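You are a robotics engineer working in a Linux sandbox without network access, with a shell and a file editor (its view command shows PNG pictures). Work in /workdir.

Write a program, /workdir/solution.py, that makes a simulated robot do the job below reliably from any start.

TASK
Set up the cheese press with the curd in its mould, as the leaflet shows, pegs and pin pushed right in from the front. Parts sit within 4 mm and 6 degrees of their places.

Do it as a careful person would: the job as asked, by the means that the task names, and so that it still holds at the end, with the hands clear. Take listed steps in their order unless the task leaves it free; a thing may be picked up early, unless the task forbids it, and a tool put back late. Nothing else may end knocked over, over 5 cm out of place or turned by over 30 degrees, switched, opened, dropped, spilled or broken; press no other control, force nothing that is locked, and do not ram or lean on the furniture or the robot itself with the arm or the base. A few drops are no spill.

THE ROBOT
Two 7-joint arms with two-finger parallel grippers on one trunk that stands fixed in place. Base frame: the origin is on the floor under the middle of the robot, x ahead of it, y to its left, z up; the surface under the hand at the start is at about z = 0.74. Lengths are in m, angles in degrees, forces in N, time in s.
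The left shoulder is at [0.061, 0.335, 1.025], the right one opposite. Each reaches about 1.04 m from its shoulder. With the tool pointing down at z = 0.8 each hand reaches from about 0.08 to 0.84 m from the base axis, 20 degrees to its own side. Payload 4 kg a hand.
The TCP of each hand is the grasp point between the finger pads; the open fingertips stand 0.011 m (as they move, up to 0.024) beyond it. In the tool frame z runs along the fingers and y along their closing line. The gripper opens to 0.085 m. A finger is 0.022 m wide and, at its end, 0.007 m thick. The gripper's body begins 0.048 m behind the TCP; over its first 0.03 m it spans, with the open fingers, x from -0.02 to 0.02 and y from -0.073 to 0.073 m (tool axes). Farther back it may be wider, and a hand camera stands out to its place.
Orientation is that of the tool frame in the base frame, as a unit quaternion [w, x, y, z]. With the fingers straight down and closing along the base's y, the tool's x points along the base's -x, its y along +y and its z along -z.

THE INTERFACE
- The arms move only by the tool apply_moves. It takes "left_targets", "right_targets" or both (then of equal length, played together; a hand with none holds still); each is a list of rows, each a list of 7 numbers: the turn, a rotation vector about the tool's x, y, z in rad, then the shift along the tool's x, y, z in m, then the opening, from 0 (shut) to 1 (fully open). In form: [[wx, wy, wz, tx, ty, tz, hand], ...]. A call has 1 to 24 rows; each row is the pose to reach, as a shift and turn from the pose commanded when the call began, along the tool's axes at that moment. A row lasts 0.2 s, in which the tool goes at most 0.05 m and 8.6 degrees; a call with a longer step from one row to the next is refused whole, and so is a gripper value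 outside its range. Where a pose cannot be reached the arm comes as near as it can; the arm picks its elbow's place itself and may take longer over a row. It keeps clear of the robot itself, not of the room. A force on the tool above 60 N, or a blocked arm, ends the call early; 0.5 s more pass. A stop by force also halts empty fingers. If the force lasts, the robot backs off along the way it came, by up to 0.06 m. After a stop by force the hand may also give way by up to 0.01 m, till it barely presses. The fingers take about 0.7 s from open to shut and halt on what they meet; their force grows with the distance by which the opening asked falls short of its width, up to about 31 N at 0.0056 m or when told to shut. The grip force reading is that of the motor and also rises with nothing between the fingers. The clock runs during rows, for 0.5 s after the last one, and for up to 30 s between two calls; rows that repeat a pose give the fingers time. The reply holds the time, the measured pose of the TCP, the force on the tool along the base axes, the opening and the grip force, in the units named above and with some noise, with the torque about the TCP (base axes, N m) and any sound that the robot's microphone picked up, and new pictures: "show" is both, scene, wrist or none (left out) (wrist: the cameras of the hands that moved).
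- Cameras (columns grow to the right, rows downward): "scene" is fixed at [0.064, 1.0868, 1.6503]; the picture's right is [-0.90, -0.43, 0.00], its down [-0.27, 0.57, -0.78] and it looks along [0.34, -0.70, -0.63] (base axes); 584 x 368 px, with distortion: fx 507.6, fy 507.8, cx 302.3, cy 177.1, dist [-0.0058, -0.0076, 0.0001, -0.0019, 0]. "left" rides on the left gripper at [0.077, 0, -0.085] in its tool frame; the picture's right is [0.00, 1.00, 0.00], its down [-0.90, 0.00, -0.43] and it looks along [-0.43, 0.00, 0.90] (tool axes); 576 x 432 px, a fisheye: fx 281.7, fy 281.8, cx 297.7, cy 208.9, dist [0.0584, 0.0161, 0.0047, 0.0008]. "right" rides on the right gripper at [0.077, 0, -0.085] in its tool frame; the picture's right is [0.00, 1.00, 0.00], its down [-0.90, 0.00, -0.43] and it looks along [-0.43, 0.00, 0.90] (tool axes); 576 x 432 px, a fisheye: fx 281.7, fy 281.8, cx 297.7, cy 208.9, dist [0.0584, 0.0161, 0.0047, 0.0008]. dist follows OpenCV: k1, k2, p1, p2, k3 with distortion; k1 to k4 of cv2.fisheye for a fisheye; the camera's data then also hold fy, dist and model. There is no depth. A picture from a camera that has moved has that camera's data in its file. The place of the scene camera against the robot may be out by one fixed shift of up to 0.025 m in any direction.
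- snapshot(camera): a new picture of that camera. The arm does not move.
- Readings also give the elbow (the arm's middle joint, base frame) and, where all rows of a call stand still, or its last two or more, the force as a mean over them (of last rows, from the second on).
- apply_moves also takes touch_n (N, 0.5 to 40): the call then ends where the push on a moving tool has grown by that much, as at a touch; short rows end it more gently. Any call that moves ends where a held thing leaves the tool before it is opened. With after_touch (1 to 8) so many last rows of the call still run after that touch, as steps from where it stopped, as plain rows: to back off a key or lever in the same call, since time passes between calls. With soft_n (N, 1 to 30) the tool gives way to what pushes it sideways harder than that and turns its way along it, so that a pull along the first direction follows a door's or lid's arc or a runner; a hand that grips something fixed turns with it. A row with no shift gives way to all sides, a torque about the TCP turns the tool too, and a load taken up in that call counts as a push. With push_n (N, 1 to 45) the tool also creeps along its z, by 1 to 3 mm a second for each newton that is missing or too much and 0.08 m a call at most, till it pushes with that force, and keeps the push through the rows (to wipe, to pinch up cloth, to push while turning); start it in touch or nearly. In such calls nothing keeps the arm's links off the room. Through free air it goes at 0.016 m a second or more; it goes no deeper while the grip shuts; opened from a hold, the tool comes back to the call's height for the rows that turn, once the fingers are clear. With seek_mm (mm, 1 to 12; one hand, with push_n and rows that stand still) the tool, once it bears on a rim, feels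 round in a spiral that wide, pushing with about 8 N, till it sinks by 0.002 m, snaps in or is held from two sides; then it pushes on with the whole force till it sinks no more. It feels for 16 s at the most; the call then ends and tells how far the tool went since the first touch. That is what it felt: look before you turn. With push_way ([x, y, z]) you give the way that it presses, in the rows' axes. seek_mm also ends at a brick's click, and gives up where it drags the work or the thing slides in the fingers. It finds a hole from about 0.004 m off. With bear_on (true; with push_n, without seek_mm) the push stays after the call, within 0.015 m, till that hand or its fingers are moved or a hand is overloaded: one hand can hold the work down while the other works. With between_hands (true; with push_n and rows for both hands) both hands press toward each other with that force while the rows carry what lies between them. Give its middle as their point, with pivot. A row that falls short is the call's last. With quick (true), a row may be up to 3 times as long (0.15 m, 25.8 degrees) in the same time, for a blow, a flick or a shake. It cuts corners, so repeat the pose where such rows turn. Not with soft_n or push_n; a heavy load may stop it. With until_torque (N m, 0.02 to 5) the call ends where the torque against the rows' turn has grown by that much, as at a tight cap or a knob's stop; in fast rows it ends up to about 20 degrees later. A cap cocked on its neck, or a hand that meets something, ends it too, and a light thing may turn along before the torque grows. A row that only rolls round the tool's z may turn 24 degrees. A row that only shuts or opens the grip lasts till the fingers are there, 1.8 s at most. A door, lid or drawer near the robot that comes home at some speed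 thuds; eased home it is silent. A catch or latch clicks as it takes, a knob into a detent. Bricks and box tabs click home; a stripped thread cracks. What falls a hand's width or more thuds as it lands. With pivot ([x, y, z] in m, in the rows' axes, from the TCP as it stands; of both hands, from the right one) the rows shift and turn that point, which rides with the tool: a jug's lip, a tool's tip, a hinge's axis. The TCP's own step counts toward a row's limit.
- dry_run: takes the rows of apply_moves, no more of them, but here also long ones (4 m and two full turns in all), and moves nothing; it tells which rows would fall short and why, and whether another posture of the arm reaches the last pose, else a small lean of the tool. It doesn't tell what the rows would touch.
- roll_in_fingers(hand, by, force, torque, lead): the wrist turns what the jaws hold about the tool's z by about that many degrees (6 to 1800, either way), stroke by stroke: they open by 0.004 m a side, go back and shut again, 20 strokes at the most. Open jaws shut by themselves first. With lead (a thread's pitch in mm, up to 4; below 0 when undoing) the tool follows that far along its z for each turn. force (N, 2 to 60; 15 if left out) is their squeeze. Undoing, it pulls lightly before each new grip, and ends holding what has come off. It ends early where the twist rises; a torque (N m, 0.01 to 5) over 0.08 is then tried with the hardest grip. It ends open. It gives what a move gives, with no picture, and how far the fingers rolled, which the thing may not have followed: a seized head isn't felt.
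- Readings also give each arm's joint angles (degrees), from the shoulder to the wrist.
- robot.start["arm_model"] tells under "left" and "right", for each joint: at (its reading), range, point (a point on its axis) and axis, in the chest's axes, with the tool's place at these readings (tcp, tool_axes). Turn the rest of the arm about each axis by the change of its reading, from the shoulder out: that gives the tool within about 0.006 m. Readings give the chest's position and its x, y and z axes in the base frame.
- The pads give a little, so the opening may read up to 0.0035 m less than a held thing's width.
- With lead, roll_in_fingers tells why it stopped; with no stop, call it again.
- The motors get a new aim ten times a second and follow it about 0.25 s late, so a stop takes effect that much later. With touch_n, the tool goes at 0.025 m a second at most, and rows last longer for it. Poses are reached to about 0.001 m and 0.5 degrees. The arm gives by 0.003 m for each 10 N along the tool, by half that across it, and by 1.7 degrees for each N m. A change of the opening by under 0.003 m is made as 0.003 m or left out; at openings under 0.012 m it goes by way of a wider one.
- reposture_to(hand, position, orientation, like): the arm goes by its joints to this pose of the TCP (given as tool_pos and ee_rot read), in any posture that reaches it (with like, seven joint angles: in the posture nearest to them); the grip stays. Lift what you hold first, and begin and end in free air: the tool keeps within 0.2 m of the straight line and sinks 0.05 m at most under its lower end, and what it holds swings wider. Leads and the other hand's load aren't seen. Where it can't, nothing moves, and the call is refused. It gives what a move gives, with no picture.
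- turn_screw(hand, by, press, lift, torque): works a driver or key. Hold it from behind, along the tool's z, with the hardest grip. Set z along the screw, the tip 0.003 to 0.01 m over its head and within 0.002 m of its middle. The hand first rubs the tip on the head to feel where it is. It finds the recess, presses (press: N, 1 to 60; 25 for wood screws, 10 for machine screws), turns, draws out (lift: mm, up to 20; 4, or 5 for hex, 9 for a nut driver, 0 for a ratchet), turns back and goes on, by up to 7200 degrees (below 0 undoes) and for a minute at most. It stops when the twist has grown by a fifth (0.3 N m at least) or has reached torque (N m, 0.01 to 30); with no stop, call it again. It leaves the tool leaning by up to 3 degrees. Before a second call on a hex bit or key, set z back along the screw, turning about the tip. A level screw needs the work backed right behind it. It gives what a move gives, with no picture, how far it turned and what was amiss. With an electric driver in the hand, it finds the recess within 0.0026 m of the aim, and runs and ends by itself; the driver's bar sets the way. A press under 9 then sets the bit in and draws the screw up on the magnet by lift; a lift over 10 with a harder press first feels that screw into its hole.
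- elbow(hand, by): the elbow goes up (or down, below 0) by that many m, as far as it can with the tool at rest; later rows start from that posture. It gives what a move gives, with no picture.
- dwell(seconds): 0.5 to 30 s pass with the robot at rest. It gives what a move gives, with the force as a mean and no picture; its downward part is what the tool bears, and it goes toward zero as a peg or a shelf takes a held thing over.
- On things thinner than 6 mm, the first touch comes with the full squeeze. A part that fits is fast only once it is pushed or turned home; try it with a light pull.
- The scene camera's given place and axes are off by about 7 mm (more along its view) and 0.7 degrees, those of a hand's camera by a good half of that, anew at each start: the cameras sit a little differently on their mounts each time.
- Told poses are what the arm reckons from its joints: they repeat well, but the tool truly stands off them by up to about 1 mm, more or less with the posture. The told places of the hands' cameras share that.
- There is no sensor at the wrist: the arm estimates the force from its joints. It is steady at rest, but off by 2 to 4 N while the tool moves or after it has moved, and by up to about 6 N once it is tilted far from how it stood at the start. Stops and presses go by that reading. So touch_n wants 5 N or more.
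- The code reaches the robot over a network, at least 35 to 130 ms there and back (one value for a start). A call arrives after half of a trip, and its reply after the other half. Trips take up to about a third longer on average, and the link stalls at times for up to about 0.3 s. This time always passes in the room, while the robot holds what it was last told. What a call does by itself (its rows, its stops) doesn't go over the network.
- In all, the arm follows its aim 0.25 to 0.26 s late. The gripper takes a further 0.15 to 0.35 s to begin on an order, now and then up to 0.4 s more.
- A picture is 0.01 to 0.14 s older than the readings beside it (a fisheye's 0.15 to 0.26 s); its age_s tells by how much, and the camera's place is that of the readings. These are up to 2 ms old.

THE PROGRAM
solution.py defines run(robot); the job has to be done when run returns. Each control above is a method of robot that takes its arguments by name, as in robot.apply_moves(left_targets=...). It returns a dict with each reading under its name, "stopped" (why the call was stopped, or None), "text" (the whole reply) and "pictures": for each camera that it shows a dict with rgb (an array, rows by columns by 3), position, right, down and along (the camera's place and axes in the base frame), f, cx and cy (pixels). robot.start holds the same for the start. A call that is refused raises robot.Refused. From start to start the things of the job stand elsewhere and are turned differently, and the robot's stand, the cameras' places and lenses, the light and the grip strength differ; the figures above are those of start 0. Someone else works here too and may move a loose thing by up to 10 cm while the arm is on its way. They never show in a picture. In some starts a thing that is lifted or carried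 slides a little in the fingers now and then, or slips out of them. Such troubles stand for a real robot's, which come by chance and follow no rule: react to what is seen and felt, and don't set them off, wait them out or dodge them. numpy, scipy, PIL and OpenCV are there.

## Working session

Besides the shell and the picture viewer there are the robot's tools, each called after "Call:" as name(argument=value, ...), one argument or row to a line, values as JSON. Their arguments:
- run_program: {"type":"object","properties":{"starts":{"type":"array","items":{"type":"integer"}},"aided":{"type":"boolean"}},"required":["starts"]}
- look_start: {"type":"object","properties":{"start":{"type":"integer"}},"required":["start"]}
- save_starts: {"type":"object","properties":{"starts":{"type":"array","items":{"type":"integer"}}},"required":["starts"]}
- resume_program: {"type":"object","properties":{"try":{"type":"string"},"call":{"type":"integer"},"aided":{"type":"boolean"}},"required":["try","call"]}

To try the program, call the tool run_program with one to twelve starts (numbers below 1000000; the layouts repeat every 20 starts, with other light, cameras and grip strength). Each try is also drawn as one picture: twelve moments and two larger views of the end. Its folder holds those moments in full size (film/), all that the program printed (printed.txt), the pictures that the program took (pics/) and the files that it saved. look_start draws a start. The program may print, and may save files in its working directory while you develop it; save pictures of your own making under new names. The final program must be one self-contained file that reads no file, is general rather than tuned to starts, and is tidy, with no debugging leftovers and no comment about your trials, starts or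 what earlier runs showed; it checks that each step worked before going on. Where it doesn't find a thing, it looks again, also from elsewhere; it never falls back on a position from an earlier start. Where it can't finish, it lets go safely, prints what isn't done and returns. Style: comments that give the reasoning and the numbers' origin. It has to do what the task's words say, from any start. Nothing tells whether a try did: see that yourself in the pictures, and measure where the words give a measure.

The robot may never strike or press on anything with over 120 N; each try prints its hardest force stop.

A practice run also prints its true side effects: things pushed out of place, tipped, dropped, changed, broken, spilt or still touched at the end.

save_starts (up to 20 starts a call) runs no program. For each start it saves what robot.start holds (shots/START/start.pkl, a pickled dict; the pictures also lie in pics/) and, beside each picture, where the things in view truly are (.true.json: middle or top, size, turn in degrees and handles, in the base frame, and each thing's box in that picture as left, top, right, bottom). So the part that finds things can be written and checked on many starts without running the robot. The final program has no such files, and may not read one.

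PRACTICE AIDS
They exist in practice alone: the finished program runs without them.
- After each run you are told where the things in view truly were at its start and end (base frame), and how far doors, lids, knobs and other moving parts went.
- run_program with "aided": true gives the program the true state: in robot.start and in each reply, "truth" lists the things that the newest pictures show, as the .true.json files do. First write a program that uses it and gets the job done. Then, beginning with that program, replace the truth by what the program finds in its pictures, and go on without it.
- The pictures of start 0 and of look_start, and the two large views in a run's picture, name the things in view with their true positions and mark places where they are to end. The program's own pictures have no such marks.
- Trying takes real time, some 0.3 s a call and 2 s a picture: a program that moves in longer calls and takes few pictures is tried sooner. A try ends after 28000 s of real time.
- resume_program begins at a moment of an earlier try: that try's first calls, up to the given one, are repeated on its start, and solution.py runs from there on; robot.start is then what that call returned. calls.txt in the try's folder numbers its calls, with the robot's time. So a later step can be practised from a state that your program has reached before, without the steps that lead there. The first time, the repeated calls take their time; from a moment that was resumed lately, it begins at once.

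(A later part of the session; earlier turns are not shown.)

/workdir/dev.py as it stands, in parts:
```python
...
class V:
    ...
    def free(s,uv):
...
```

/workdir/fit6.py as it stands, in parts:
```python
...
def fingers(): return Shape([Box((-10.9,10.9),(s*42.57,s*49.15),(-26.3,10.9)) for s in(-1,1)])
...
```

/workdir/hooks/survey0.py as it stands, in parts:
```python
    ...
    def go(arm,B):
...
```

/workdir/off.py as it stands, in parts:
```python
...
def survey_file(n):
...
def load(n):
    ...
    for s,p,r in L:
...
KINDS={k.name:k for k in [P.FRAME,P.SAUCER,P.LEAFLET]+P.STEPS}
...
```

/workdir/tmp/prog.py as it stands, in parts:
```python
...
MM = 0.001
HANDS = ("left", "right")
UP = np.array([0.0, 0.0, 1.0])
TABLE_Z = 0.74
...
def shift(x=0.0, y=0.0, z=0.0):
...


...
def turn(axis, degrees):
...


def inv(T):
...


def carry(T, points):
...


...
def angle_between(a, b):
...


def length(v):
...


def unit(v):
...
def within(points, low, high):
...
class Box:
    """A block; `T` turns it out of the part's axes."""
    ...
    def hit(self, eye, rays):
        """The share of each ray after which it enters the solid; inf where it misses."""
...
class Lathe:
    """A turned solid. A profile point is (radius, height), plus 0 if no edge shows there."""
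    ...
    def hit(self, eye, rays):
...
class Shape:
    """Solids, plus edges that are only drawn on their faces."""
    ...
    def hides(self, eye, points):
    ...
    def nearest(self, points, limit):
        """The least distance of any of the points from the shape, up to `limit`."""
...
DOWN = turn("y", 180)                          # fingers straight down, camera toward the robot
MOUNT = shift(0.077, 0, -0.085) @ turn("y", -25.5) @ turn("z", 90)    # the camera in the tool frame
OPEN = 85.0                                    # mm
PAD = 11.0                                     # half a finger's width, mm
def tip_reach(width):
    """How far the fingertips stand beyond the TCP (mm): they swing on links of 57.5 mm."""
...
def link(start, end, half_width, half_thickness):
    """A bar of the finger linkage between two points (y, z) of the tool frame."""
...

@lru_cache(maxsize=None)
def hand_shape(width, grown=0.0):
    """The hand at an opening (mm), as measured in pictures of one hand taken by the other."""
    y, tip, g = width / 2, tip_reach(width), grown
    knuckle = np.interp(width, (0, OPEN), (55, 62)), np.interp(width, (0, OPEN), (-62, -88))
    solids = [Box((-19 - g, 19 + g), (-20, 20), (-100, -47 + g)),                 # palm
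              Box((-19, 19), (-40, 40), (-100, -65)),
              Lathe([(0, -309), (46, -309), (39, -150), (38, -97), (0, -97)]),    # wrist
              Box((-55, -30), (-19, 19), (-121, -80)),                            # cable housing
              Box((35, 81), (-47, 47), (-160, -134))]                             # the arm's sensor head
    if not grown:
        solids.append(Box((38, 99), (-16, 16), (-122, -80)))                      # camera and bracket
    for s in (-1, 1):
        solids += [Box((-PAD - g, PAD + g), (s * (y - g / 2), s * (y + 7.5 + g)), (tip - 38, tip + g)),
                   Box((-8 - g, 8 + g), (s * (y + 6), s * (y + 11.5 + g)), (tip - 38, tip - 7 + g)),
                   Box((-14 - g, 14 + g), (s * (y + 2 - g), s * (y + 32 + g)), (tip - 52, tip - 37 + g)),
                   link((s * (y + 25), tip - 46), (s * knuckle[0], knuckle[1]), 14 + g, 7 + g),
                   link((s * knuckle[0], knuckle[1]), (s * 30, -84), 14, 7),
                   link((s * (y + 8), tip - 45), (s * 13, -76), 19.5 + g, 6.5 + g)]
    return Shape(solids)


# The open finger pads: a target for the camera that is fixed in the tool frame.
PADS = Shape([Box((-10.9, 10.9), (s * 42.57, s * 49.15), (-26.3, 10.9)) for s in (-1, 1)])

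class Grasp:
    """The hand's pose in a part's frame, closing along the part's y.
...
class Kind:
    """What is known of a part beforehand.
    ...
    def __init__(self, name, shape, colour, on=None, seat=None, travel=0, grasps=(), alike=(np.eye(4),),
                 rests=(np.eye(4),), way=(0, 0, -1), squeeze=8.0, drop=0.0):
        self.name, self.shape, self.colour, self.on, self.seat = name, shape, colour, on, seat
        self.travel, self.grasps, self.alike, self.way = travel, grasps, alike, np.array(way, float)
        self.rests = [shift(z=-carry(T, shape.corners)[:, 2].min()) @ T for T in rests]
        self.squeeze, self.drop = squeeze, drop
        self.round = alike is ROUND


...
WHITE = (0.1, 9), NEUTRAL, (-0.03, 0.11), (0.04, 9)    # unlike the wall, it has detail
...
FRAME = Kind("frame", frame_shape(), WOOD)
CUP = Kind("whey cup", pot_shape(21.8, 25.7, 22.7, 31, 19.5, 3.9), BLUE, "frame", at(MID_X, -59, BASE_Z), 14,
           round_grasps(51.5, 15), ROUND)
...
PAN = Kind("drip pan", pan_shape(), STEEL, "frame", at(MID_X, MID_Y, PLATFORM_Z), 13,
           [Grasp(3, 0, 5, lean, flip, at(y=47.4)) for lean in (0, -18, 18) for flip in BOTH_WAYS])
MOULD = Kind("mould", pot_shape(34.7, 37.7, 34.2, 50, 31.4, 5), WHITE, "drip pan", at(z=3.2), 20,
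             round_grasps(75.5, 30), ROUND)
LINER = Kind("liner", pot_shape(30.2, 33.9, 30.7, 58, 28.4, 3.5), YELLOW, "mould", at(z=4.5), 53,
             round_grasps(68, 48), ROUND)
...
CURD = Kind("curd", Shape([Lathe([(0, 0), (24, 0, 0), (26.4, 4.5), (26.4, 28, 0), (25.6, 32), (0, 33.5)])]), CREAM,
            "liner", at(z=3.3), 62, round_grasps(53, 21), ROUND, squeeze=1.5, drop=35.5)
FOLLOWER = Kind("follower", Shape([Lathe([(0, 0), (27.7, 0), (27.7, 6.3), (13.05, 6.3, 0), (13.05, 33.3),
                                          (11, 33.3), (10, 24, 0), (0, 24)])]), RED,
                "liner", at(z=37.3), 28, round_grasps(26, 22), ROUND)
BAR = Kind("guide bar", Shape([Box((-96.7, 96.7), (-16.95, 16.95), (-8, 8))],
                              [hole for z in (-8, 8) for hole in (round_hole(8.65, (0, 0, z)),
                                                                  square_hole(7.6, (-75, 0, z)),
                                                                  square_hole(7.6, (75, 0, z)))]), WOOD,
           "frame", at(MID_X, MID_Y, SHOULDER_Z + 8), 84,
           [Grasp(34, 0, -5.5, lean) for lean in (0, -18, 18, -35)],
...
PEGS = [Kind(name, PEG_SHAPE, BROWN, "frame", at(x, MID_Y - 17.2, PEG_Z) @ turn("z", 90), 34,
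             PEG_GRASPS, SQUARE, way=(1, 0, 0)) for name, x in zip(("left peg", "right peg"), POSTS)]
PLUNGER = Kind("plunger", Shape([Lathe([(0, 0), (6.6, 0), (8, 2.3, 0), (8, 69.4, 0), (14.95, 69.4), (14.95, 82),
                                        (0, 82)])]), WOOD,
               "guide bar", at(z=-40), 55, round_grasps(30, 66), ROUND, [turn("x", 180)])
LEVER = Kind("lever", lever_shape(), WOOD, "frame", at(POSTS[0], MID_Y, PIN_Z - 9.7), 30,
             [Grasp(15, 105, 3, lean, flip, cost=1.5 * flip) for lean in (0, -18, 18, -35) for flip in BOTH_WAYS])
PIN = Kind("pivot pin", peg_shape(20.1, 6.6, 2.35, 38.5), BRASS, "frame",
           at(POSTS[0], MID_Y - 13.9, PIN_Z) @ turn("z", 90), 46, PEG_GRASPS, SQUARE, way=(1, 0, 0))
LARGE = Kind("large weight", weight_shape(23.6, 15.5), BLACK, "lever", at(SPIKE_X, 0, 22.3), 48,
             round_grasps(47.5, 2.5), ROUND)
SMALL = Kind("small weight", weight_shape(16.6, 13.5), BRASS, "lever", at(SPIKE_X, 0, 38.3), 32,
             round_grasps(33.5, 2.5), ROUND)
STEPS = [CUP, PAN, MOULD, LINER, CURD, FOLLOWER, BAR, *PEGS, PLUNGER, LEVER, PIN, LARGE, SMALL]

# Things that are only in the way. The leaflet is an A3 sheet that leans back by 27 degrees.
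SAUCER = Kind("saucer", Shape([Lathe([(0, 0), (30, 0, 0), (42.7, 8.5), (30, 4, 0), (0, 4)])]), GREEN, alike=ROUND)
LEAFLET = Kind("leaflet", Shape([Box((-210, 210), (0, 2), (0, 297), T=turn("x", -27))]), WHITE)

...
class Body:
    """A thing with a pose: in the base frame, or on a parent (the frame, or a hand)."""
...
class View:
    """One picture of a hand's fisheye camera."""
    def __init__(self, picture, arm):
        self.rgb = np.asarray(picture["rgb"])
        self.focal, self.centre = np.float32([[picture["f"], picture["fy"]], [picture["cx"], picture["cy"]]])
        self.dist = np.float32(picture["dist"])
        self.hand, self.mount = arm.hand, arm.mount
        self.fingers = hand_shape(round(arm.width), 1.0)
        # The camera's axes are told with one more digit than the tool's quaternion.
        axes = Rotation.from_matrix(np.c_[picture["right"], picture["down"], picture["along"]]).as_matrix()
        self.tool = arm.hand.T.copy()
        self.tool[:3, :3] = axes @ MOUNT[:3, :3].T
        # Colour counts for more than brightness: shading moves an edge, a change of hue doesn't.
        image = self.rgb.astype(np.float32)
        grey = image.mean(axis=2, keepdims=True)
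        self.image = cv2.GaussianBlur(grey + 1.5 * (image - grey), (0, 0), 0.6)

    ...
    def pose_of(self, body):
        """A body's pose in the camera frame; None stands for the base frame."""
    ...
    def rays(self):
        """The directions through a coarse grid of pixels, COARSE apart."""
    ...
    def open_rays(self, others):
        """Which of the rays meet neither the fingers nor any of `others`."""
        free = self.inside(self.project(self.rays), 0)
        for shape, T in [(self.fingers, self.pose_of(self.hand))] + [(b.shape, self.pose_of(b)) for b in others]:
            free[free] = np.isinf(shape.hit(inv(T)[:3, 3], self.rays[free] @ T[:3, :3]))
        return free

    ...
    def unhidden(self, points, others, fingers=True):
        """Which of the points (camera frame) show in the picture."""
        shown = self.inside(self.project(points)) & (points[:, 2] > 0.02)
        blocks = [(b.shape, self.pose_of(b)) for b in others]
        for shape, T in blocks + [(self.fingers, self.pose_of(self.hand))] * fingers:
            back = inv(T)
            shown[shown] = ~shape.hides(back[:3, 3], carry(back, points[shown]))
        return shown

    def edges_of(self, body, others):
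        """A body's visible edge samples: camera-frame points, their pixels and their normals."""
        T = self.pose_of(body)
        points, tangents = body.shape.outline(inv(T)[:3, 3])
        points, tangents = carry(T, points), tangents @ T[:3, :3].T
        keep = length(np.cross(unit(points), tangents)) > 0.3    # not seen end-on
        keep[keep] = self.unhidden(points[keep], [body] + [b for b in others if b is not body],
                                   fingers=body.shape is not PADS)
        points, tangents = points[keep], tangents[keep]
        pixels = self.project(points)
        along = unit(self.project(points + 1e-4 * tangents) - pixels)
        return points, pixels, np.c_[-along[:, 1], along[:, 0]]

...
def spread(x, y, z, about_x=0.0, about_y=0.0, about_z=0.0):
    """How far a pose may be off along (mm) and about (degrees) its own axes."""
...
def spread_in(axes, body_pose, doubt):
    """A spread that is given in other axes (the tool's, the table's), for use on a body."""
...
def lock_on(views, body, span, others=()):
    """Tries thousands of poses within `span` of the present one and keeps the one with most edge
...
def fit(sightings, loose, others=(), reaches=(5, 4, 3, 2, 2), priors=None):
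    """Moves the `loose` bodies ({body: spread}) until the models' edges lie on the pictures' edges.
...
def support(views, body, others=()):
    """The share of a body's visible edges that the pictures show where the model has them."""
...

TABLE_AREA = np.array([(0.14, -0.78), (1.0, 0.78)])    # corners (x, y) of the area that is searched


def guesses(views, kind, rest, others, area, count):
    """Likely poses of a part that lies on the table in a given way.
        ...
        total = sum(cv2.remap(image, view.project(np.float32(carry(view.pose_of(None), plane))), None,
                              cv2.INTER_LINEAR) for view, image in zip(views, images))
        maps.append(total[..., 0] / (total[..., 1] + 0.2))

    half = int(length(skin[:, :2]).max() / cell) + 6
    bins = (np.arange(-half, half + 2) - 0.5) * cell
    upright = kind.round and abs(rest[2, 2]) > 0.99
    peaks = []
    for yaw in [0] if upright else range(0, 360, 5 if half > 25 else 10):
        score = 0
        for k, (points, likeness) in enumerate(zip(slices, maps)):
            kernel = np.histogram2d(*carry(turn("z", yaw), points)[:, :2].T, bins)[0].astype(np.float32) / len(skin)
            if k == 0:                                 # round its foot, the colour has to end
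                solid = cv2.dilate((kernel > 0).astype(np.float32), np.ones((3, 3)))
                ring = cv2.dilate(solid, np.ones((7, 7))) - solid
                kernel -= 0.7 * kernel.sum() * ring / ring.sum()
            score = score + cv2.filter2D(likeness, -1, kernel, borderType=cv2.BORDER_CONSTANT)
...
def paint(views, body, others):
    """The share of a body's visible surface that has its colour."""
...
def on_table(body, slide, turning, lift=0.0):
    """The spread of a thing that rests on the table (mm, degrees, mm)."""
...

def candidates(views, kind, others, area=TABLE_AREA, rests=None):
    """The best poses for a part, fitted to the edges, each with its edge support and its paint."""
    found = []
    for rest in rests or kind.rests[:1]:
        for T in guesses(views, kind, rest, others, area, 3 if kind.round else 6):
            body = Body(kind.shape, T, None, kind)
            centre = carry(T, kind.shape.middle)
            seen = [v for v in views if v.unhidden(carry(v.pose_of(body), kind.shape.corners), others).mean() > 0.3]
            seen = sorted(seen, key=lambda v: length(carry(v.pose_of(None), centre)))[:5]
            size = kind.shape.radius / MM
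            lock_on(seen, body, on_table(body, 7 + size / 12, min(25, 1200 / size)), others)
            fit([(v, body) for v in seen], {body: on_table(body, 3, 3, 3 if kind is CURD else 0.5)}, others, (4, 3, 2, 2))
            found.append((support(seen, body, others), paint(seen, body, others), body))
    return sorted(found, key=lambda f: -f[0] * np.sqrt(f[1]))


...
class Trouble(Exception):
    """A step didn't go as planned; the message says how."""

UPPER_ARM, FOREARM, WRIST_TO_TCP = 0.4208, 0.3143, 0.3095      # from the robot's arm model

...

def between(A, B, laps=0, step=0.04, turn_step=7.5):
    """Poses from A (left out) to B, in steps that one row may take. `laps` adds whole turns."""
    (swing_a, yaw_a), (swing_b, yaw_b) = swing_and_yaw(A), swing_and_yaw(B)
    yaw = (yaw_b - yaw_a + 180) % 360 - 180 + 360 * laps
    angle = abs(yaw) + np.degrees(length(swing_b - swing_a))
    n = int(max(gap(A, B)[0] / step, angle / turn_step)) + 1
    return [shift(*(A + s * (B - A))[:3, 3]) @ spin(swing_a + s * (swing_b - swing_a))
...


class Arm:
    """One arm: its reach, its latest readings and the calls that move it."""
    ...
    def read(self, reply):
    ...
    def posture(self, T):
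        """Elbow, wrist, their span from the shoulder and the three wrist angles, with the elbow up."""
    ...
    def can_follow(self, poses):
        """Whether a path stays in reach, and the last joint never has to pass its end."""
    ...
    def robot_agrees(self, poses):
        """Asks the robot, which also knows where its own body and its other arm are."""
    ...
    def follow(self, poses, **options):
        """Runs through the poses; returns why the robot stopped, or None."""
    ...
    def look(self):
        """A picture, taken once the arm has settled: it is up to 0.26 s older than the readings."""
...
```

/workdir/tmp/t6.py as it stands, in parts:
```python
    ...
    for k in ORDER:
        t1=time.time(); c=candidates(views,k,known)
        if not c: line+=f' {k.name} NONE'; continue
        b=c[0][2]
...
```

View /workdir/tmp/m.png

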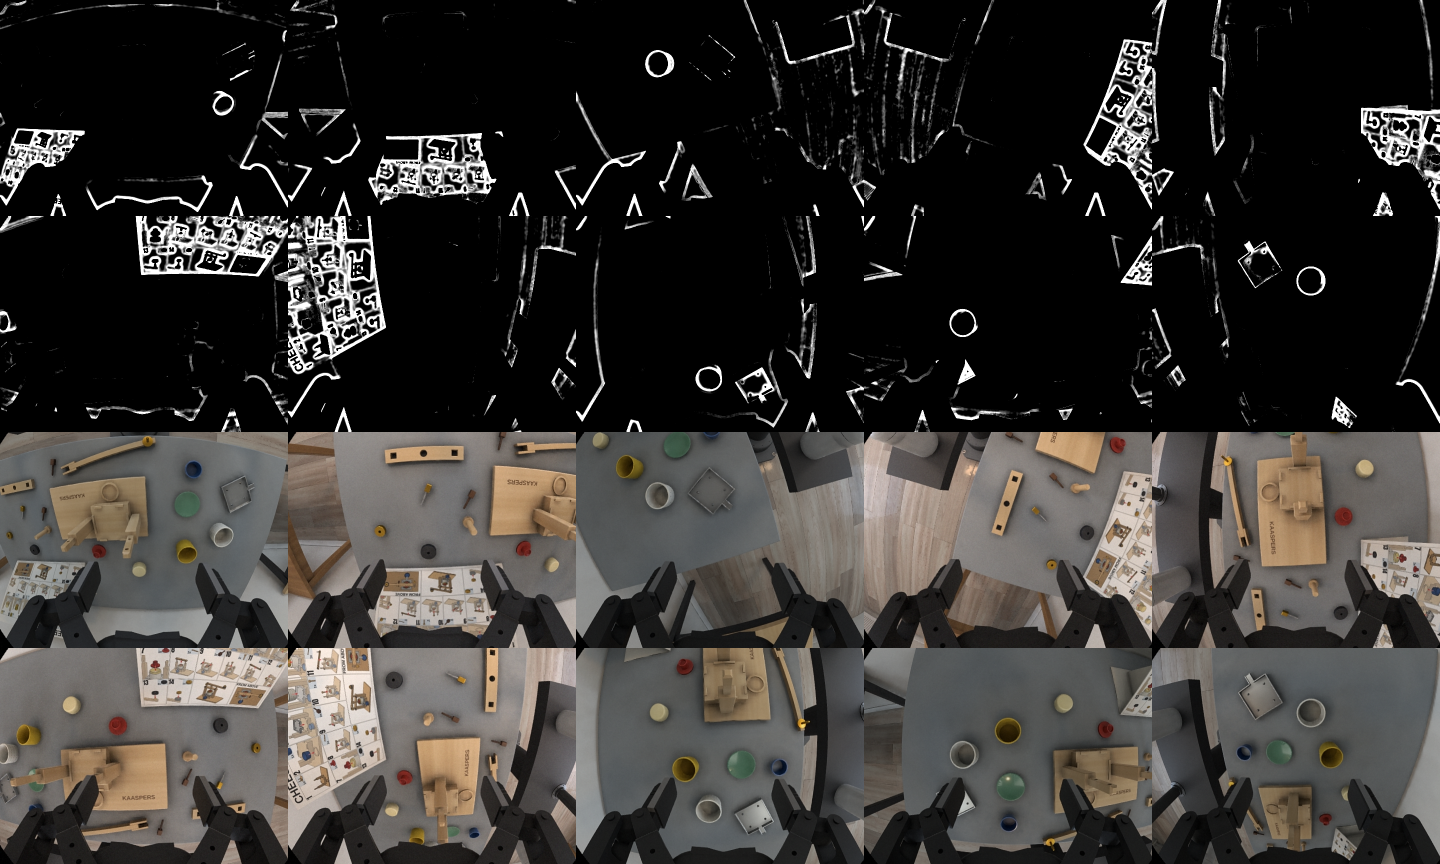

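```bash
cd /workdir; python3 - <<'EOF'
s=open('src/b_parts.py').read()
old=s[s.index("@lru_cache(maxsize=None)\ndef hand_shape"):s.index("# The open finger pads")]
new='''@lru_cache(maxsize=None)
def hand_shapes(width, grown=0.0):
    """The fingertips and the rest of the hand at an opening (mm), as measured in pictures of
    one hand taken by the other. A `grown` hand is the one that its own camera sees."""
    y, tip, g = width / 2, tip_reach(width), grown
    knuckle = np.interp(width, (0, OPEN), (55, 62)), np.interp(width, (0, OPEN), (-62, -88))
    tips, rest = [], [Box((-19 - g, 19 + g), (-20, 20), (-100, -47 + g)),         # palm
                      Box((-19, 19), (-40, 40), (-100, -65))]
    if not grown:
        rest += [Lathe([(0, -360), (52, -360), (52, -260), (39, -150), (38, -97), (0, -97)]),    # wrist
                 Box((-55, -30), (-19, 19), (-121, -80)),                         # cable housing
                 Box((35, 81), (-47, 47), (-160, -134)),                          # the arm's sensor head
                 Box((38, 99), (-16, 16), (-122, -80))]                           # camera and bracket
    for s in (-1, 1):
        tips += [Box((-PAD - g, PAD + g), (s * (y - g / 2), s * (y + 7 + g)), (tip - 38, tip + g)),
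                 Box((-8 - g, 8 + g), (s * (y + 6), s * (y + 11.5 + g)), (tip - 38, tip - 7 + g))]
        rest += [Box((-14 - g, 14 + g), (s * (y + 2 - g), s * (y + 32 + g)), (tip - 52, tip - 37 + g)),
                 link((s * (y + 25), tip - 46), (s * knuckle[0], knuckle[1]), 14 + g, 7 + g),
                 link((s * knuckle[0], knuckle[1]), (s * 30, -84), 14, 7),
                 link((s * (y + 8), tip - 45), (s * 13, -76), 19.5 + g, 6.5 + g)]
    return Shape(tips), Shape(rest)


'''
s=s.replace(old,new)
s=s.replace("rests=(np.eye(4),), way=(0, 0, -1), squeeze=8.0, drop=0.0):","rests=(np.eye(4),), way=(0, 0, -1), squeeze=8.0, drop=0.0, yaws=(0, 360)):")
s=s.replace("self.squeeze, self.drop = squeeze, drop","self.squeeze, self.drop, self.yaws = squeeze, drop, yaws")
s=s.replace('''LEAFLET = Kind("leaflet", Shape([Box((-210, 210), (0, 2), (0, 297), T=turn("x", -27))]), WHITE)''','''LEAFLET = Kind("leaflet", Shape([Box((-210, 210), (0, 2), (0, 297), T=turn("x", -27))]), WHITE, yaws=(-130, -45))''')
s=s.replace("The leaflet is an A3 sheet that leans back by 27 degrees.","The leaflet, an A3 sheet, faces the robot and leans back by 27 degrees.")
s=s.replace('''LEVER = Kind("lever"''','''# It stands on its head, so one hand lifts it by the shaft and passes it to the other.
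SHAFT_GRASPS = [Grasp(16, 0, -22, lean, flip, turn("x", 180)) for lean, flip in ((0, False), (18, False), (18, True))]
LEVER = Kind("lever"''')
open('src/b_parts.py','w').write(s)

s=open('src/c_sight.py').read()
s=s.replace("self.fingers = hand_shape(round(arm.width), 1.0)","self.fingers = [Body(shape, parent=arm.hand) for shape in hand_shapes(round(arm.width), 1.0)]")
s=s.replace('''        for shape, T in [(self.fingers, self.pose_of(self.hand))] + [(b.shape, self.pose_of(b)) for b in others]:
            free[free] = np.isinf(shape.hit(inv(T)[:3, 3], self.rays[free] @ T[:3, :3]))
''','''        for body in [*self.fingers, *others]:
            T = self.pose_of(body)
            free[free] = np.isinf(body.shape.hit(inv(T)[:3, 3], self.rays[free] @ T[:3, :3]))
''')
s=s.replace('''        blocks = [(b.shape, self.pose_of(b)) for b in others]
        for shape, T in blocks + [(self.fingers, self.pose_of(self.hand))] * fingers:
            back = inv(T)
            shown[shown] = ~shape.hides(back[:3, 3], carry(back, points[shown]))
''','''        for body in [*others, *self.fingers * fingers]:
            back = inv(self.pose_of(body))
            shown[shown] = ~body.shape.hides(back[:3, 3], carry(back, points[shown]))
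''')
open('src/c_sight.py','w').write(s)

s=open('src/d_find.py').read()
s=s.replace("range(0, 360, 5 if half > 25 else 10)","range(*kind.yaws, 5 if half > 25 else 10)")
old=s[s.index("def candidates"):]
new='''def seeing(views, body, others):
    """The nearest few pictures that show a fair part of a body."""
    views = [v for v in views if v.shown(body, others) > 0.3]
    return sorted(views, key=lambda v: length(carry(v.pose_of(body), body.shape.middle)))[:5]


def find(views, kind, others, area=TABLE_AREA, rests=None):
    """The part as a body lying on the table, or None if nothing in the pictures matches it well."""
    best, best_score, size = None, 0, kind.shape.radius / MM
    for rest in rests or kind.rests[:1]:
        for T in guesses(views, kind, rest, others, area, 3 if kind.round else 6):
            body = Body(kind.shape, T, None, kind)
            seen = seeing(views, body, others)
            lock_on(seen, body, on_table(body, 7 + size / 12, min(25, 1200 / size)), others)
            lift = 3 if kind is CURD else 0.5          # the curd may lie on the saucer
            fit([(v, body) for v in seen], {body: on_table(body, 3, 3, lift)}, others, (4, 3, 2, 2))
            edges, colour = support(seen, body, others), paint(seen, body, others)
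            if edges > SURE and colour > 0.25 and edges * colour ** 0.3 > best_score:
                best, best_score = body, edges * colour ** 0.3
    return best
'''
s=s.replace(old,new)
s=s.replace("# corners (x, y) of the area that is searched\n","# corners (x, y) of the area that is searched\nSURE = 0.4             # edge support: a true match has 0.5 to 0.9, a chance one stays under 0.35\n")
open('src/d_find.py','w').write(s)
s=open('src/c_sight.py').read()
s=s.replace('''    def edges_of(self''','''    def shown(self, body, others):
        """The share of a body that lies in the picture and isn't hidden by anything else."""
        skin = body.shape.skin[::len(body.shape.skin) // 60 + 1]
        return self.unhidden(carry(self.pose_of(body), skin), [b for b in others if b is not body]).mean()

    def edges_of(self''')
open('src/c_sight.py','w').write(s)
EOF
cat > src/f_bench.py <<'EOF'


# ---------------------------------------------------------------- keeping clear

TIGHT, ROOMY = 6 * MM, 20 * MM                 # the least gap allowed, and the gap kept when passing
ROBOT_X = 0.15                                 # the arms' columns and the mast end about here


class Room:
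    """What a moving hand could run into, as a cloud of points."""

    def __init__(self, bodies):
        self.points = np.vstack([carry(b.world, b.shape.skin) for b in bodies])

    def gap(self, shape, T, limit=ROOMY):
        corners = carry(T, shape.corners)
        low, high = corners.min(axis=0), corners.max(axis=0)
        near = self.points[within(self.points, low - limit, high + limit)]
        return min(shape.nearest(carry(inv(T), near), limit), max(low[2] - TABLE_Z, 0))

    def round_hand(self, T, opening, held=None):
        """The gap round a hand. Fingertips and the held part are known exactly, so they count 5 mm more."""
        tips, rest = hand_shapes(round(opening))
        gaps = [self.gap(tips, T) + 5 * MM, self.gap(rest, T)]
        if held:
            gaps += [self.gap(held.shape, T @ held.T) + 5 * MM,
                     carry(T @ held.T, held.shape.corners)[:, 0].min() - ROBOT_X]
        return min(gaps)


def moved(T, vector):
    return shift(*vector) @ T


def routes(arm, A, B):
    """Paths from A to B, the direct ones first: up, across and down, turning either way round."""
    def raised(T, height):
        T = moved(T, UP * max(height - T[2, 3], 0))
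        _, wrist, span, *_ = arm.posture(T)
        inward = unit((arm.shoulder - wrist) * (1, 1, 0))
        return moved(T, 1.2 * inward * max(span - 0.725, 0))       # draw in where the arm is too short

    step = 0.03 if arm.held else 0.04
    for bulge in (0, 0.6):
        for height in [0, *np.arange(max(A[2, 3], B[2, 3]), 1.2, 0.03)]:
            A2, B2 = (raised(A, height), raised(B, height)) if height else (A, B)
            # A bulge leads through the middle of the arm's space.
            aside = bulge * ((0.45, 0.25 * arm.sign, 1.15) - (A2 + B2)[:3, 3] / 2)
            for laps in (0, 1, -1):
                across = between(A2, B2, laps, step / (1 + bulge), least=int(length(aside) * 160))
                across = [moved(T, aside * np.sin(np.pi * (k + 1) / len(across))) for k, T in enumerate(across)]
                # The arm lags behind its aim; a repeated pose keeps it from cutting the corner.
                yield between(A, A2, 0, step) + [A2] + across + [B2] + between(B2, B, 0, step)


def viewpoint(target, distance, yaw, tilt):
    """The tool pose that shows `target` in the upper part of the picture, clear of the fingers."""
    T = turn("z", yaw) @ turn("y", tilt) @ DOWN
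    sight = T @ MOUNT @ turn("x", 12)
    return moved(T, np.asarray(target) - sight[:3, 3] - distance * sight[:3, 2])


# ---------------------------------------------------------------- the workplace

# Large and distinct things are sought first; what is found is masked out for the rest.
SEARCH_ORDER = [FRAME, LEAFLET, LEVER, BAR, LINER, CUP, FOLLOWER, CURD, SAUCER, MOULD, LARGE, PAN,
                PLUNGER, SMALL, PIN, *PEGS]
# Spots (x, y), with the hand's yaw and tilt, that cover the left half of the table; mirrored for the right.
STATIONS = (0.40, 0.44, 70, 10), (0.52, 0.08, 90, 22), (0.66, 0.2, 180, 25), (0.54, 0.3, 270, 2)
SECOND_STATIONS = (0.33, 0.15, 40, 5), (0.62, 0.48, 150, 20), (0.36, 0.35, 220, 10), (0.6, 0.0, 300, -5)


class Bench:
    """The two arms, and where everything is believed to be."""

    def __init__(self, robot):
        self.arms = [Arm(robot, side) for side in HANDS]
        self.things = {}
        self.first_views = [View(robot.start["pictures"][arm.side], arm) for arm in self.arms]

    def other(self, arm):
        return self.arms[arm is self.arms[0]]

    def bodies(self, *but):
        return [b for b in self.things.values() if b not in but]

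    def room(self, arm, *but, alone=False):
        """Everything in the way of an arm; `alone` leaves out the other hand, which will make way."""
        other = self.other(arm)
        hand = [Body(shape, parent=other.hand) for shape in hand_shapes(round(other.width))]
        bodies = self.bodies(arm.held, *but) + ([] if alone else hand)
        return Room(bodies or [Body(PADS)])

    def travel(self, arm, goal):
        """Moves through free air by the first route that is in reach and clear of everything."""
        room, start = self.room(arm), arm.aim
        opening = max(arm.width, arm.opening)
        floor = min(TIGHT, *(room.round_hand(T, opening, arm.held) for T in (start, goal))) - 0.5 * MM

        def clear(T):
            # Straight above either end a narrow gap will do; further out it has to be wide.
            away = min(length((T - end)[:2, 3]) + gap(T, end)[1] * 1.5 * MM for end in (start, goal))
            return room.round_hand(T, opening, arm.held) >= min(floor + 0.3 * away, ROOMY)

        asked = 0
        for poses in routes(arm, start, goal):
            if asked < 8 and arm.can_follow(poses) and all(map(clear, poses)):
                asked += 1
                if len(poses) < 8 or arm.robot_agrees(poses):
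                    stopped = arm.follow(poses)
                    if stopped:
                        raise Trouble(f"the {arm.side} arm was stopped on its way: {stopped}")
                    return
        raise NoWay(f"the {arm.side} arm has no clear way")

    def park(self, arm):
        """Takes an arm aside, above the table's near corner."""
        home = shift(0.36, 0.52 * arm.sign, 1.12) @ turn("z", 180) @ DOWN
        if gap(arm.aim, home)[0] > 0.01:
            self.travel(arm, home)

    def look_round(self, stations):
        views = []
        for arm in self.arms[::-1]:
            self.park(self.other(arm))
            for x, y, yaw, tilt in stations:
                try:
                    self.travel(arm, viewpoint((x, y * arm.sign, TABLE_Z), 0.43, yaw * arm.sign, tilt))
                    views.append(arm.look())
                except NoWay:
                    continue
        return views

    def calibrate(self, views):
        """Finds how the cameras really sit: by the open pads, which are fixed to the hand, and by
        the frame, which has to stay in one place as the hands turn round it."""
        frame, sightings = self.things.get(FRAME), []
        for arm in self.arms:
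            own, pads = [v for v in views if v.hand is arm.hand], Body(PADS, parent=arm.hand)
            if not frame:
                arm.mount.T = MOUNT
                lock_on(own, pads, spread_in(MOUNT, np.eye(4), spread(13, 13, 20)))
                arm.mount.T, pads.T = inv(pads.T) @ MOUNT, np.eye(4)
            sightings += [(v, b) for v in own for b in (pads, frame) if b]
        loose = {arm.mount: spread(4, 4, 6, 0.5, 0.5, 0.5) for arm in self.arms}
        priors = dict.fromkeys(loose, MOUNT)
        fit(sightings, {**loose, frame: on_table(frame, 10, 3, 0.3)} if frame else loose, priors=priors)

    def survey(self):
        """Finds everything on the table, looking again from elsewhere for what is missing."""
        views = self.first_views + self.look_round(STATIONS)
        self.calibrate(views)
        for stations in (SECOND_STATIONS, STATIONS, None):
            for kind in SEARCH_ORDER:
                body = kind not in self.things and find(views, kind, self.bodies())
                if body:
                    self.things[kind] = body
                    if kind is FRAME:
                        self.calibrate(views)
            missing = [kind.name for kind in SEARCH_ORDER if kind not in self.things and kind is not SAUCER]
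            if not missing or not stations:
                break
            print("Looking again for:", ", ".join(missing))
            views = views[-8:] + self.look_round(stations)
        if FRAME not in self.things:
            raise Trouble("the frame is nowhere to be seen")
EOF
python3 - <<'EOF'
s=open('/workdir/src/e_arm.py').read()
s=s.replace('''UPPER_ARM, FOREARM''','''class NoWay(Trouble):
    """No way was found to make a move; nothing has moved."""


UPPER_ARM, FOREARM''',1)
s=s.replace("def between(A, B, laps=0, step=0.04, turn_step=7.5):","def between(A, B, laps=0, step=0.04, turn_step=7.5, least=0):")
s=s.replace("n = int(max(gap(A, B)[0] / step, angle / turn_step)) + 1","n = int(max(gap(A, B)[0] / step, angle / turn_step, least)) + 1")
open('/workdir/src/e_arm.py','w').write(s)
EOF
cat > src/g_plan.py <<'EOF'


# ---------------------------------------------------------------- choosing hand and grasp

class Place:
    """Where a part is to go: a pose on another body, or on the table."""

    def __init__(self, kind, on, T, way=(0, 0, -1), travel=25, drop=0.0):
        self.on, self.T, self.travel, self.drop = on, T, travel * MM, drop * MM
        self.own_way = np.array(way, float)
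        self.alike = kind.alike

    @property
    def world(self):
        return self.on.world @ self.T if self.on else self.T

    @property
    def way(self):
        return self.world[:3, :3] @ self.own_way if self.on else -UP

    def tool_poses(self, in_part):
        """The tool poses at which a part that is held by `in_part` may be let go."""
        return [moved(self.world @ s @ in_part, -self.way * self.drop) for s in self.alike]


def approach_opening(width):
    return min(width + 16, OPEN)


def release_opening(width):
    return min(width + 9, OPEN)


def hover_height(body, T):
    """How far above a grasp the fingertips clear the part, with a good view of it."""
    tips = carry(T, hand_shapes(round(OPEN))[0].corners)
    skin = carry(body.world, body.shape.skin)
    top = skin[length(skin[:, :2] - T[:2, 3]) < 0.07, 2].max()
    return max(top - tips[:, 2].min() + 25 * MM, 45 * MM)


def easiest(arm, room, poses, back, opening, steepest=65):
    """The cost and the pose of the easiest of several tool poses. The hand comes from above to
    the pose shifted by `back`, then goes straight in. Cost is strain plus lack of room."""
    rated = []
    for T in poses:
        strain = max(arm.strain(T), arm.strain(moved(T, back)))
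        if strain < 1 and angle_between(T[:3, 2], -UP) < steepest:
            rated.append((3 * strain ** 2 + gap(arm.aim, T)[1] / 500, T))
    best = np.inf, None
    path = ([back * s for s in np.linspace(0, 1, int(length(back) / 0.018) + 2)]
            + [back + UP * h for h in (0.025, 0.05, 0.08, 0.12, 0.16)])
    for cost, T in sorted(rated, key=lambda r: r[0]):
        crowding = 0
        for offset in path:
            if cost + crowding >= best[0]:
                break
            space = room.round_hand(moved(T, offset), opening)
            crowding = max(crowding, 2.5 * ((ROOMY - space) / (ROOMY - TIGHT)) ** 2 if space >= TIGHT else np.inf)
        if cost + crowding < best[0]:
            best = cost + crowding, T
    return best


def easiest_pick(arm, room, body, grasp):
    poses = [body.world @ s @ grasp.T for s in body.kind.alike]
    return easiest(arm, room, poses, UP * 0.05, approach_opening(grasp.width))


def easiest_put(arm, room, place, in_part, width):
    return easiest(arm, room, place.tool_poses(in_part), -place.way * (place.travel - place.drop),
                   release_opening(width))
EOF
cat > tmp/t8.py <<'EOF'
from off import *
from prog import *
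def bench_for(n):
    L=pickle.load(open(survey_file(n),'rb')); st=dict(L[0][2],pictures={s:p for s,p,_ in L[:2]})
    b=Bench(types.SimpleNamespace(start=st)); mounts,bs=pickle.load(open(f'tmp/world{n}.pkl','rb'))
    for k,T in bs: b.things[KINDS[k]]=Body(KINDS[k].shape,T,None,KINDS[k])
    for a in b.arms: a.aim=shift(0.36,0.52*a.sign,1.12)@turn('z',180)@DOWN
    return b
if __name__=='__main__':
  for n in map(int,sys.argv[1:]):
    b=bench_for(n); line=f'{n:2d}'; t0=time.time()
    for kind in STEPS:
        body=b.things[kind]; place=Place(kind,b.things[KINDS[kind.on]],kind.seat,kind.way,kind.travel,kind.drop)
        room=b.room(b.arms[0],body,alone=True); best=(np.inf,); bp=bq=(np.inf,)
        for i,g in enumerate(kind.grasps):
            for a in b.arms:
                p=easiest_pick(a,room,body,g if kind is not PLUNGER else SHAFT_GRASPS[min(i,2)])[0]; q=easiest_put(a,room,place,g.T,g.width)[0]
                best=min(best,(p+q+g.cost,a.side[0],i)); bp=min(bp,(p+g.cost,a.side[0],i)); bq=min(bq,(q+g.cost,a.side[0],i))
        f=lambda x: f"{x[1]}{x[2]}:{x[0]:.1f}" if np.isfinite(x[0]) else 'XX'
        line+=f" {kind.name.split()[-1][:4] if kind not in(LARGE,SMALL) else kind.name[:3]} "+(f(best) if best[0]<5 and kind is not PLUNGER else f"[{f(best)} {f(bp)}>{f(bq)}]")
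        body.T,body.parent=place.T,place.on
    print(line,f'{time.time()-t0:.0f}s',flush=True)
EOF
sed -i 's/t1=time.time(); c=candidates(views,k,known)/b=find(views,k,known)/; s/if not c: line/if not b: line/; /^        b=c\[0\]\[2\]/d; /alt=\[x for/d; s/^        line+=f" {k.name.split.*$/        line+=f" {k.name} ERR{err:.0f}" if err>3.5 else ""/' tmp/t6.py
export OMP_NUM_THREADS=1 OPENBLAS_NUM_THREADS=1; python3 tmp/t6.py 4 11;  (python3 tmp/t8.py 0 1 2 3 4 5 6 7 8 9 > tmp/o1.txt 2>&1 & sleep 2; python3 tmp/t8.py 10 11 12 13 14 15 16 17 18 19 > tmp/o2.txt 2>&1; wait); cat tmp/o1.txt tmp/o2.txt
```

```text
 4 17s
11 16s
 0 cup r0:0.3 pan l1:4.4 moul l0:0.7 line l0:1.3 curd l0:1.7 foll r0:1.6 bar r2:2.6 peg l2:4.6 peg l2:4.5 plun [r0:0.6 r0:0.0>l0:0.1] leve l0:2.2 pin [l2:5.8 r0:3.4>r1:2.8] lar r0:1.2 sma r0:3.0 3s
 1 cup l0:0.3 pan l1:4.0 moul l0:0.7 line l0:1.4 curd l2:2.5 foll r2:2.1 bar r2:2.6 peg l2:4.6 peg l2:4.5 plun [r2:0.8 r0:0.0>l0:0.1] leve l0:2.5 pin [l4:9.0 l4:7.1>l1:3.1] lar r0:1.2 sma r0:3.1 3s
 2 cup l0:0.3 pan l1:4.7 moul l0:0.8 line l2:3.7 curd l0:1.8 foll r0:1.5 bar r1:2.4 peg l2:4.2 peg l2:4.2 plun [r0:0.8 r0:0.0>r2:0.8] leve r0:3.0 pin [XX XX>r1:2.8] lar r0:1.2 sma r1:3.8 3s
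 3 cup l0:1.0 pan l1:4.9 moul l0:0.7 line l0:2.1 curd l2:3.4 foll r3:2.7 bar l0:2.0 peg [l2:5.1 l1:3.1>l2:2.7] peg l2:4.2 plun [r3:1.5 r0:0.0>l0:0.5] leve l0:2.7 pin [l3:7.4 l2:4.9>l3:4.0] lar r2:2.0 sma r2:3.7 2s
 4 cup r0:0.3 pan l1:4.3 moul l0:0.7 line l0:1.3 curd l2:2.5 foll r0:1.5 bar r2:2.5 peg l2:4.1 peg l2:4.1 plun [r0:0.1 r0:0.0>r0:0.1] leve r0:2.6 pin [l5:7.3 l5:5.8>l1:2.8] lar r0:1.1 sma r0:2.8 3s
 5 cup r0:0.4 pan l1:3.9 moul l0:0.7 line l0:1.4 curd l0:1.7 foll r2:2.1 bar r2:2.5 peg l1:4.7 peg l1:4.3 plun [r2:0.9 r0:0.0>l0:0.1] leve l0:2.2 pin [r1:8.1 r1:5.1>r2:3.4] lar r0:1.4 sma l2:3.6 3s
 6 cup r2:1.1 pan l1:3.6 moul l0:0.7 line l0:2.4 curd l2:2.5 foll r2:2.1 bar r2:2.6 peg [l2:5.5 l1:3.1>r2:1.9] peg l2:4.3 plun [r2:0.9 r0:0.0>l0:0.1] leve r2:3.1 pin [l2:7.9 l4:5.5>l2:3.5] lar r0:1.2 sma r0:3.3 3s
 7 cup l0:0.3 pan [l1:6.2 l1:4.0>l1:2.2] moul l0:1.1 line l0:1.3 curd l0:1.7 foll r0:1.5 bar r0:1.9 peg l1:4.3 peg l2:4.2 plun [r0:0.4 r0:0.0>l0:0.1] leve l0:2.2 pin [XX XX>r1:2.8] lar r1:2.0 sma l2:3.6 3s
 8 cup r2:1.1 pan [XX l4:2.2>l1:2.3] moul l0:0.7 line l0:1.3 curd l0:1.7 foll r0:1.5 bar r0:2.2 peg l1:4.5 peg l2:4.2 plun [r0:0.1 r0:0.0>l0:0.1] leve l0:2.4 pin [l2:7.5 l4:5.1>r1:2.8] lar r0:1.3 sma l2:3.6 3s
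 9 cup l1:1.2 pan l1:4.1 moul l0:0.7 line l2:2.7 curd l0:1.6 foll l0:1.8 bar l2:2.3 peg l2:4.0 peg l1:4.7 plun [r0:0.1 r0:0.0>l0:0.0] leve r0:2.8 pin [l2:8.1 l2:6.0>l1:2.6] lar r3:2.9 sma r3:4.6 3s
10 cup l1:1.2 pan [l2:6.0 l1:1.8>l2:3.1] moul l0:0.9 line l0:1.4 curd l0:1.7 foll l3:2.8 bar l0:2.8 peg [l2:6.9 l1:3.6>l2:4.3] peg l2:4.2 plun [r3:1.6 r0:0.0>l2:0.8] leve l2:3.0 pin [XX l2:4.6>XX] lar l0:1.2 sma r1:3.8 2s
11 cup l0:0.8 pan [XX l0:1.7>l1:2.3] moul l0:1.5 line l0:1.8 curd l0:1.7 foll r2:2.1 bar l1:2.5 peg [l2:5.9 l1:3.0>r2:2.6] peg l2:4.2 plun [l2:0.8 r0:0.0>l0:0.1] leve l0:2.2 pin [l3:6.4 l1:3.7>l3:4.2] lar r0:1.3 sma r0:3.1 3s
12 cup r0:0.3 pan [l2:6.0 l3:2.3>l1:2.3] moul l0:0.7 line l0:1.4 curd l0:2.0 foll r0:1.5 bar l2:2.4 peg [XX XX>r2:1.8] peg l2:4.1 plun [r0:0.1 r0:0.0>l0:0.1] leve r0:2.1 pin [l4:10.1 l4:7.5>r1:2.8] lar r0:1.2 sma r0:2.8 3s
13 cup r0:0.4 pan [l2:7.4 r5:2.3>r1:3.0] moul l0:1.4 line l0:2.2 curd r0:1.7 foll r0:1.5 bar r2:2.7 peg [r0:7.7 r0:3.8>l2:1.9] peg [r0:6.2 r0:4.1>l2:1.6] plun [r0:0.0 r0:0.0>r0:0.0] leve l2:3.5 pin [r0:8.0 r0:3.5>l2:3.9] lar l0:1.4 sma r0:2.9 3s
14 cup r0:0.3 pan l1:3.9 moul l0:0.8 line l0:1.9 curd l0:1.7 foll r0:1.9 bar r2:2.4 peg l2:4.3 peg l2:4.2 plun [r2:0.9 r0:0.0>l0:0.2] leve l0:2.5 pin [l4:7.4 l2:5.3>r1:3.0] lar r0:1.9 sma r0:2.9 3s
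15 cup r0:0.3 pan [XX l4:2.2>l1:2.2] moul l0:0.7 line l2:2.6 curd l0:1.7 foll r0:1.5 bar r2:2.5 peg l2:4.3 peg l2:4.3 plun [r0:0.1 r0:0.0>l0:0.1] leve r0:2.3 pin [l2:6.1 l2:3.9>l1:2.8] lar r1:2.0 sma r0:2.9 3s
16 cup r0:0.4 pan l1:3.9 moul l0:0.7 line l0:1.2 curd l0:1.6 foll l0:1.5 bar r0:3.2 peg l1:5.0 peg [XX l2:3.6>r2:2.0] plun [r2:0.8 r0:0.0>l0:0.0] leve r4:3.1 pin [r0:8.0 r0:5.9>r1:2.6] lar l3:2.8 sma [r3:5.7 r0:1.3>l3:3.0] 2s
17 cup r0:0.5 pan [l1:6.4 l4:2.1>l1:2.2] moul l0:0.7 line l0:1.2 curd l0:1.7 foll r0:1.5 bar r0:1.8 peg l2:4.4 peg l2:4.4 plun [r0:0.1 r0:0.0>l0:0.1] leve l0:2.1 pin [XX XX>l1:2.8] lar l2:1.9 sma r1:3.7 3s
18 cup r0:0.3 pan l1:4.2 moul l0:0.7 line l2:2.6 curd l0:1.7 foll l0:1.5 bar l2:2.9 peg [l2:7.2 l4:6.6>l2:1.8] peg l2:4.3 plun [r0:0.1 r0:0.0>l0:0.1] leve r0:2.3 pin [l2:6.2 l2:4.0>l1:2.8] lar r0:1.1 sma r0:2.9 3s
19 cup l0:0.3 pan [XX l0:1.3>l1:2.2] moul l0:0.7 line l0:1.3 curd l0:1.8 foll l2:2.0 bar l2:2.7 peg [l2:5.2 l1:2.9>r2:1.9] peg l2:4.2 plun [r2:0.9 r0:0.0>l0:0.1] leve r2:2.7 pin [l2:7.4 l2:5.1>l2:3.5] lar r0:1.3 sma r0:3.0 3s
```

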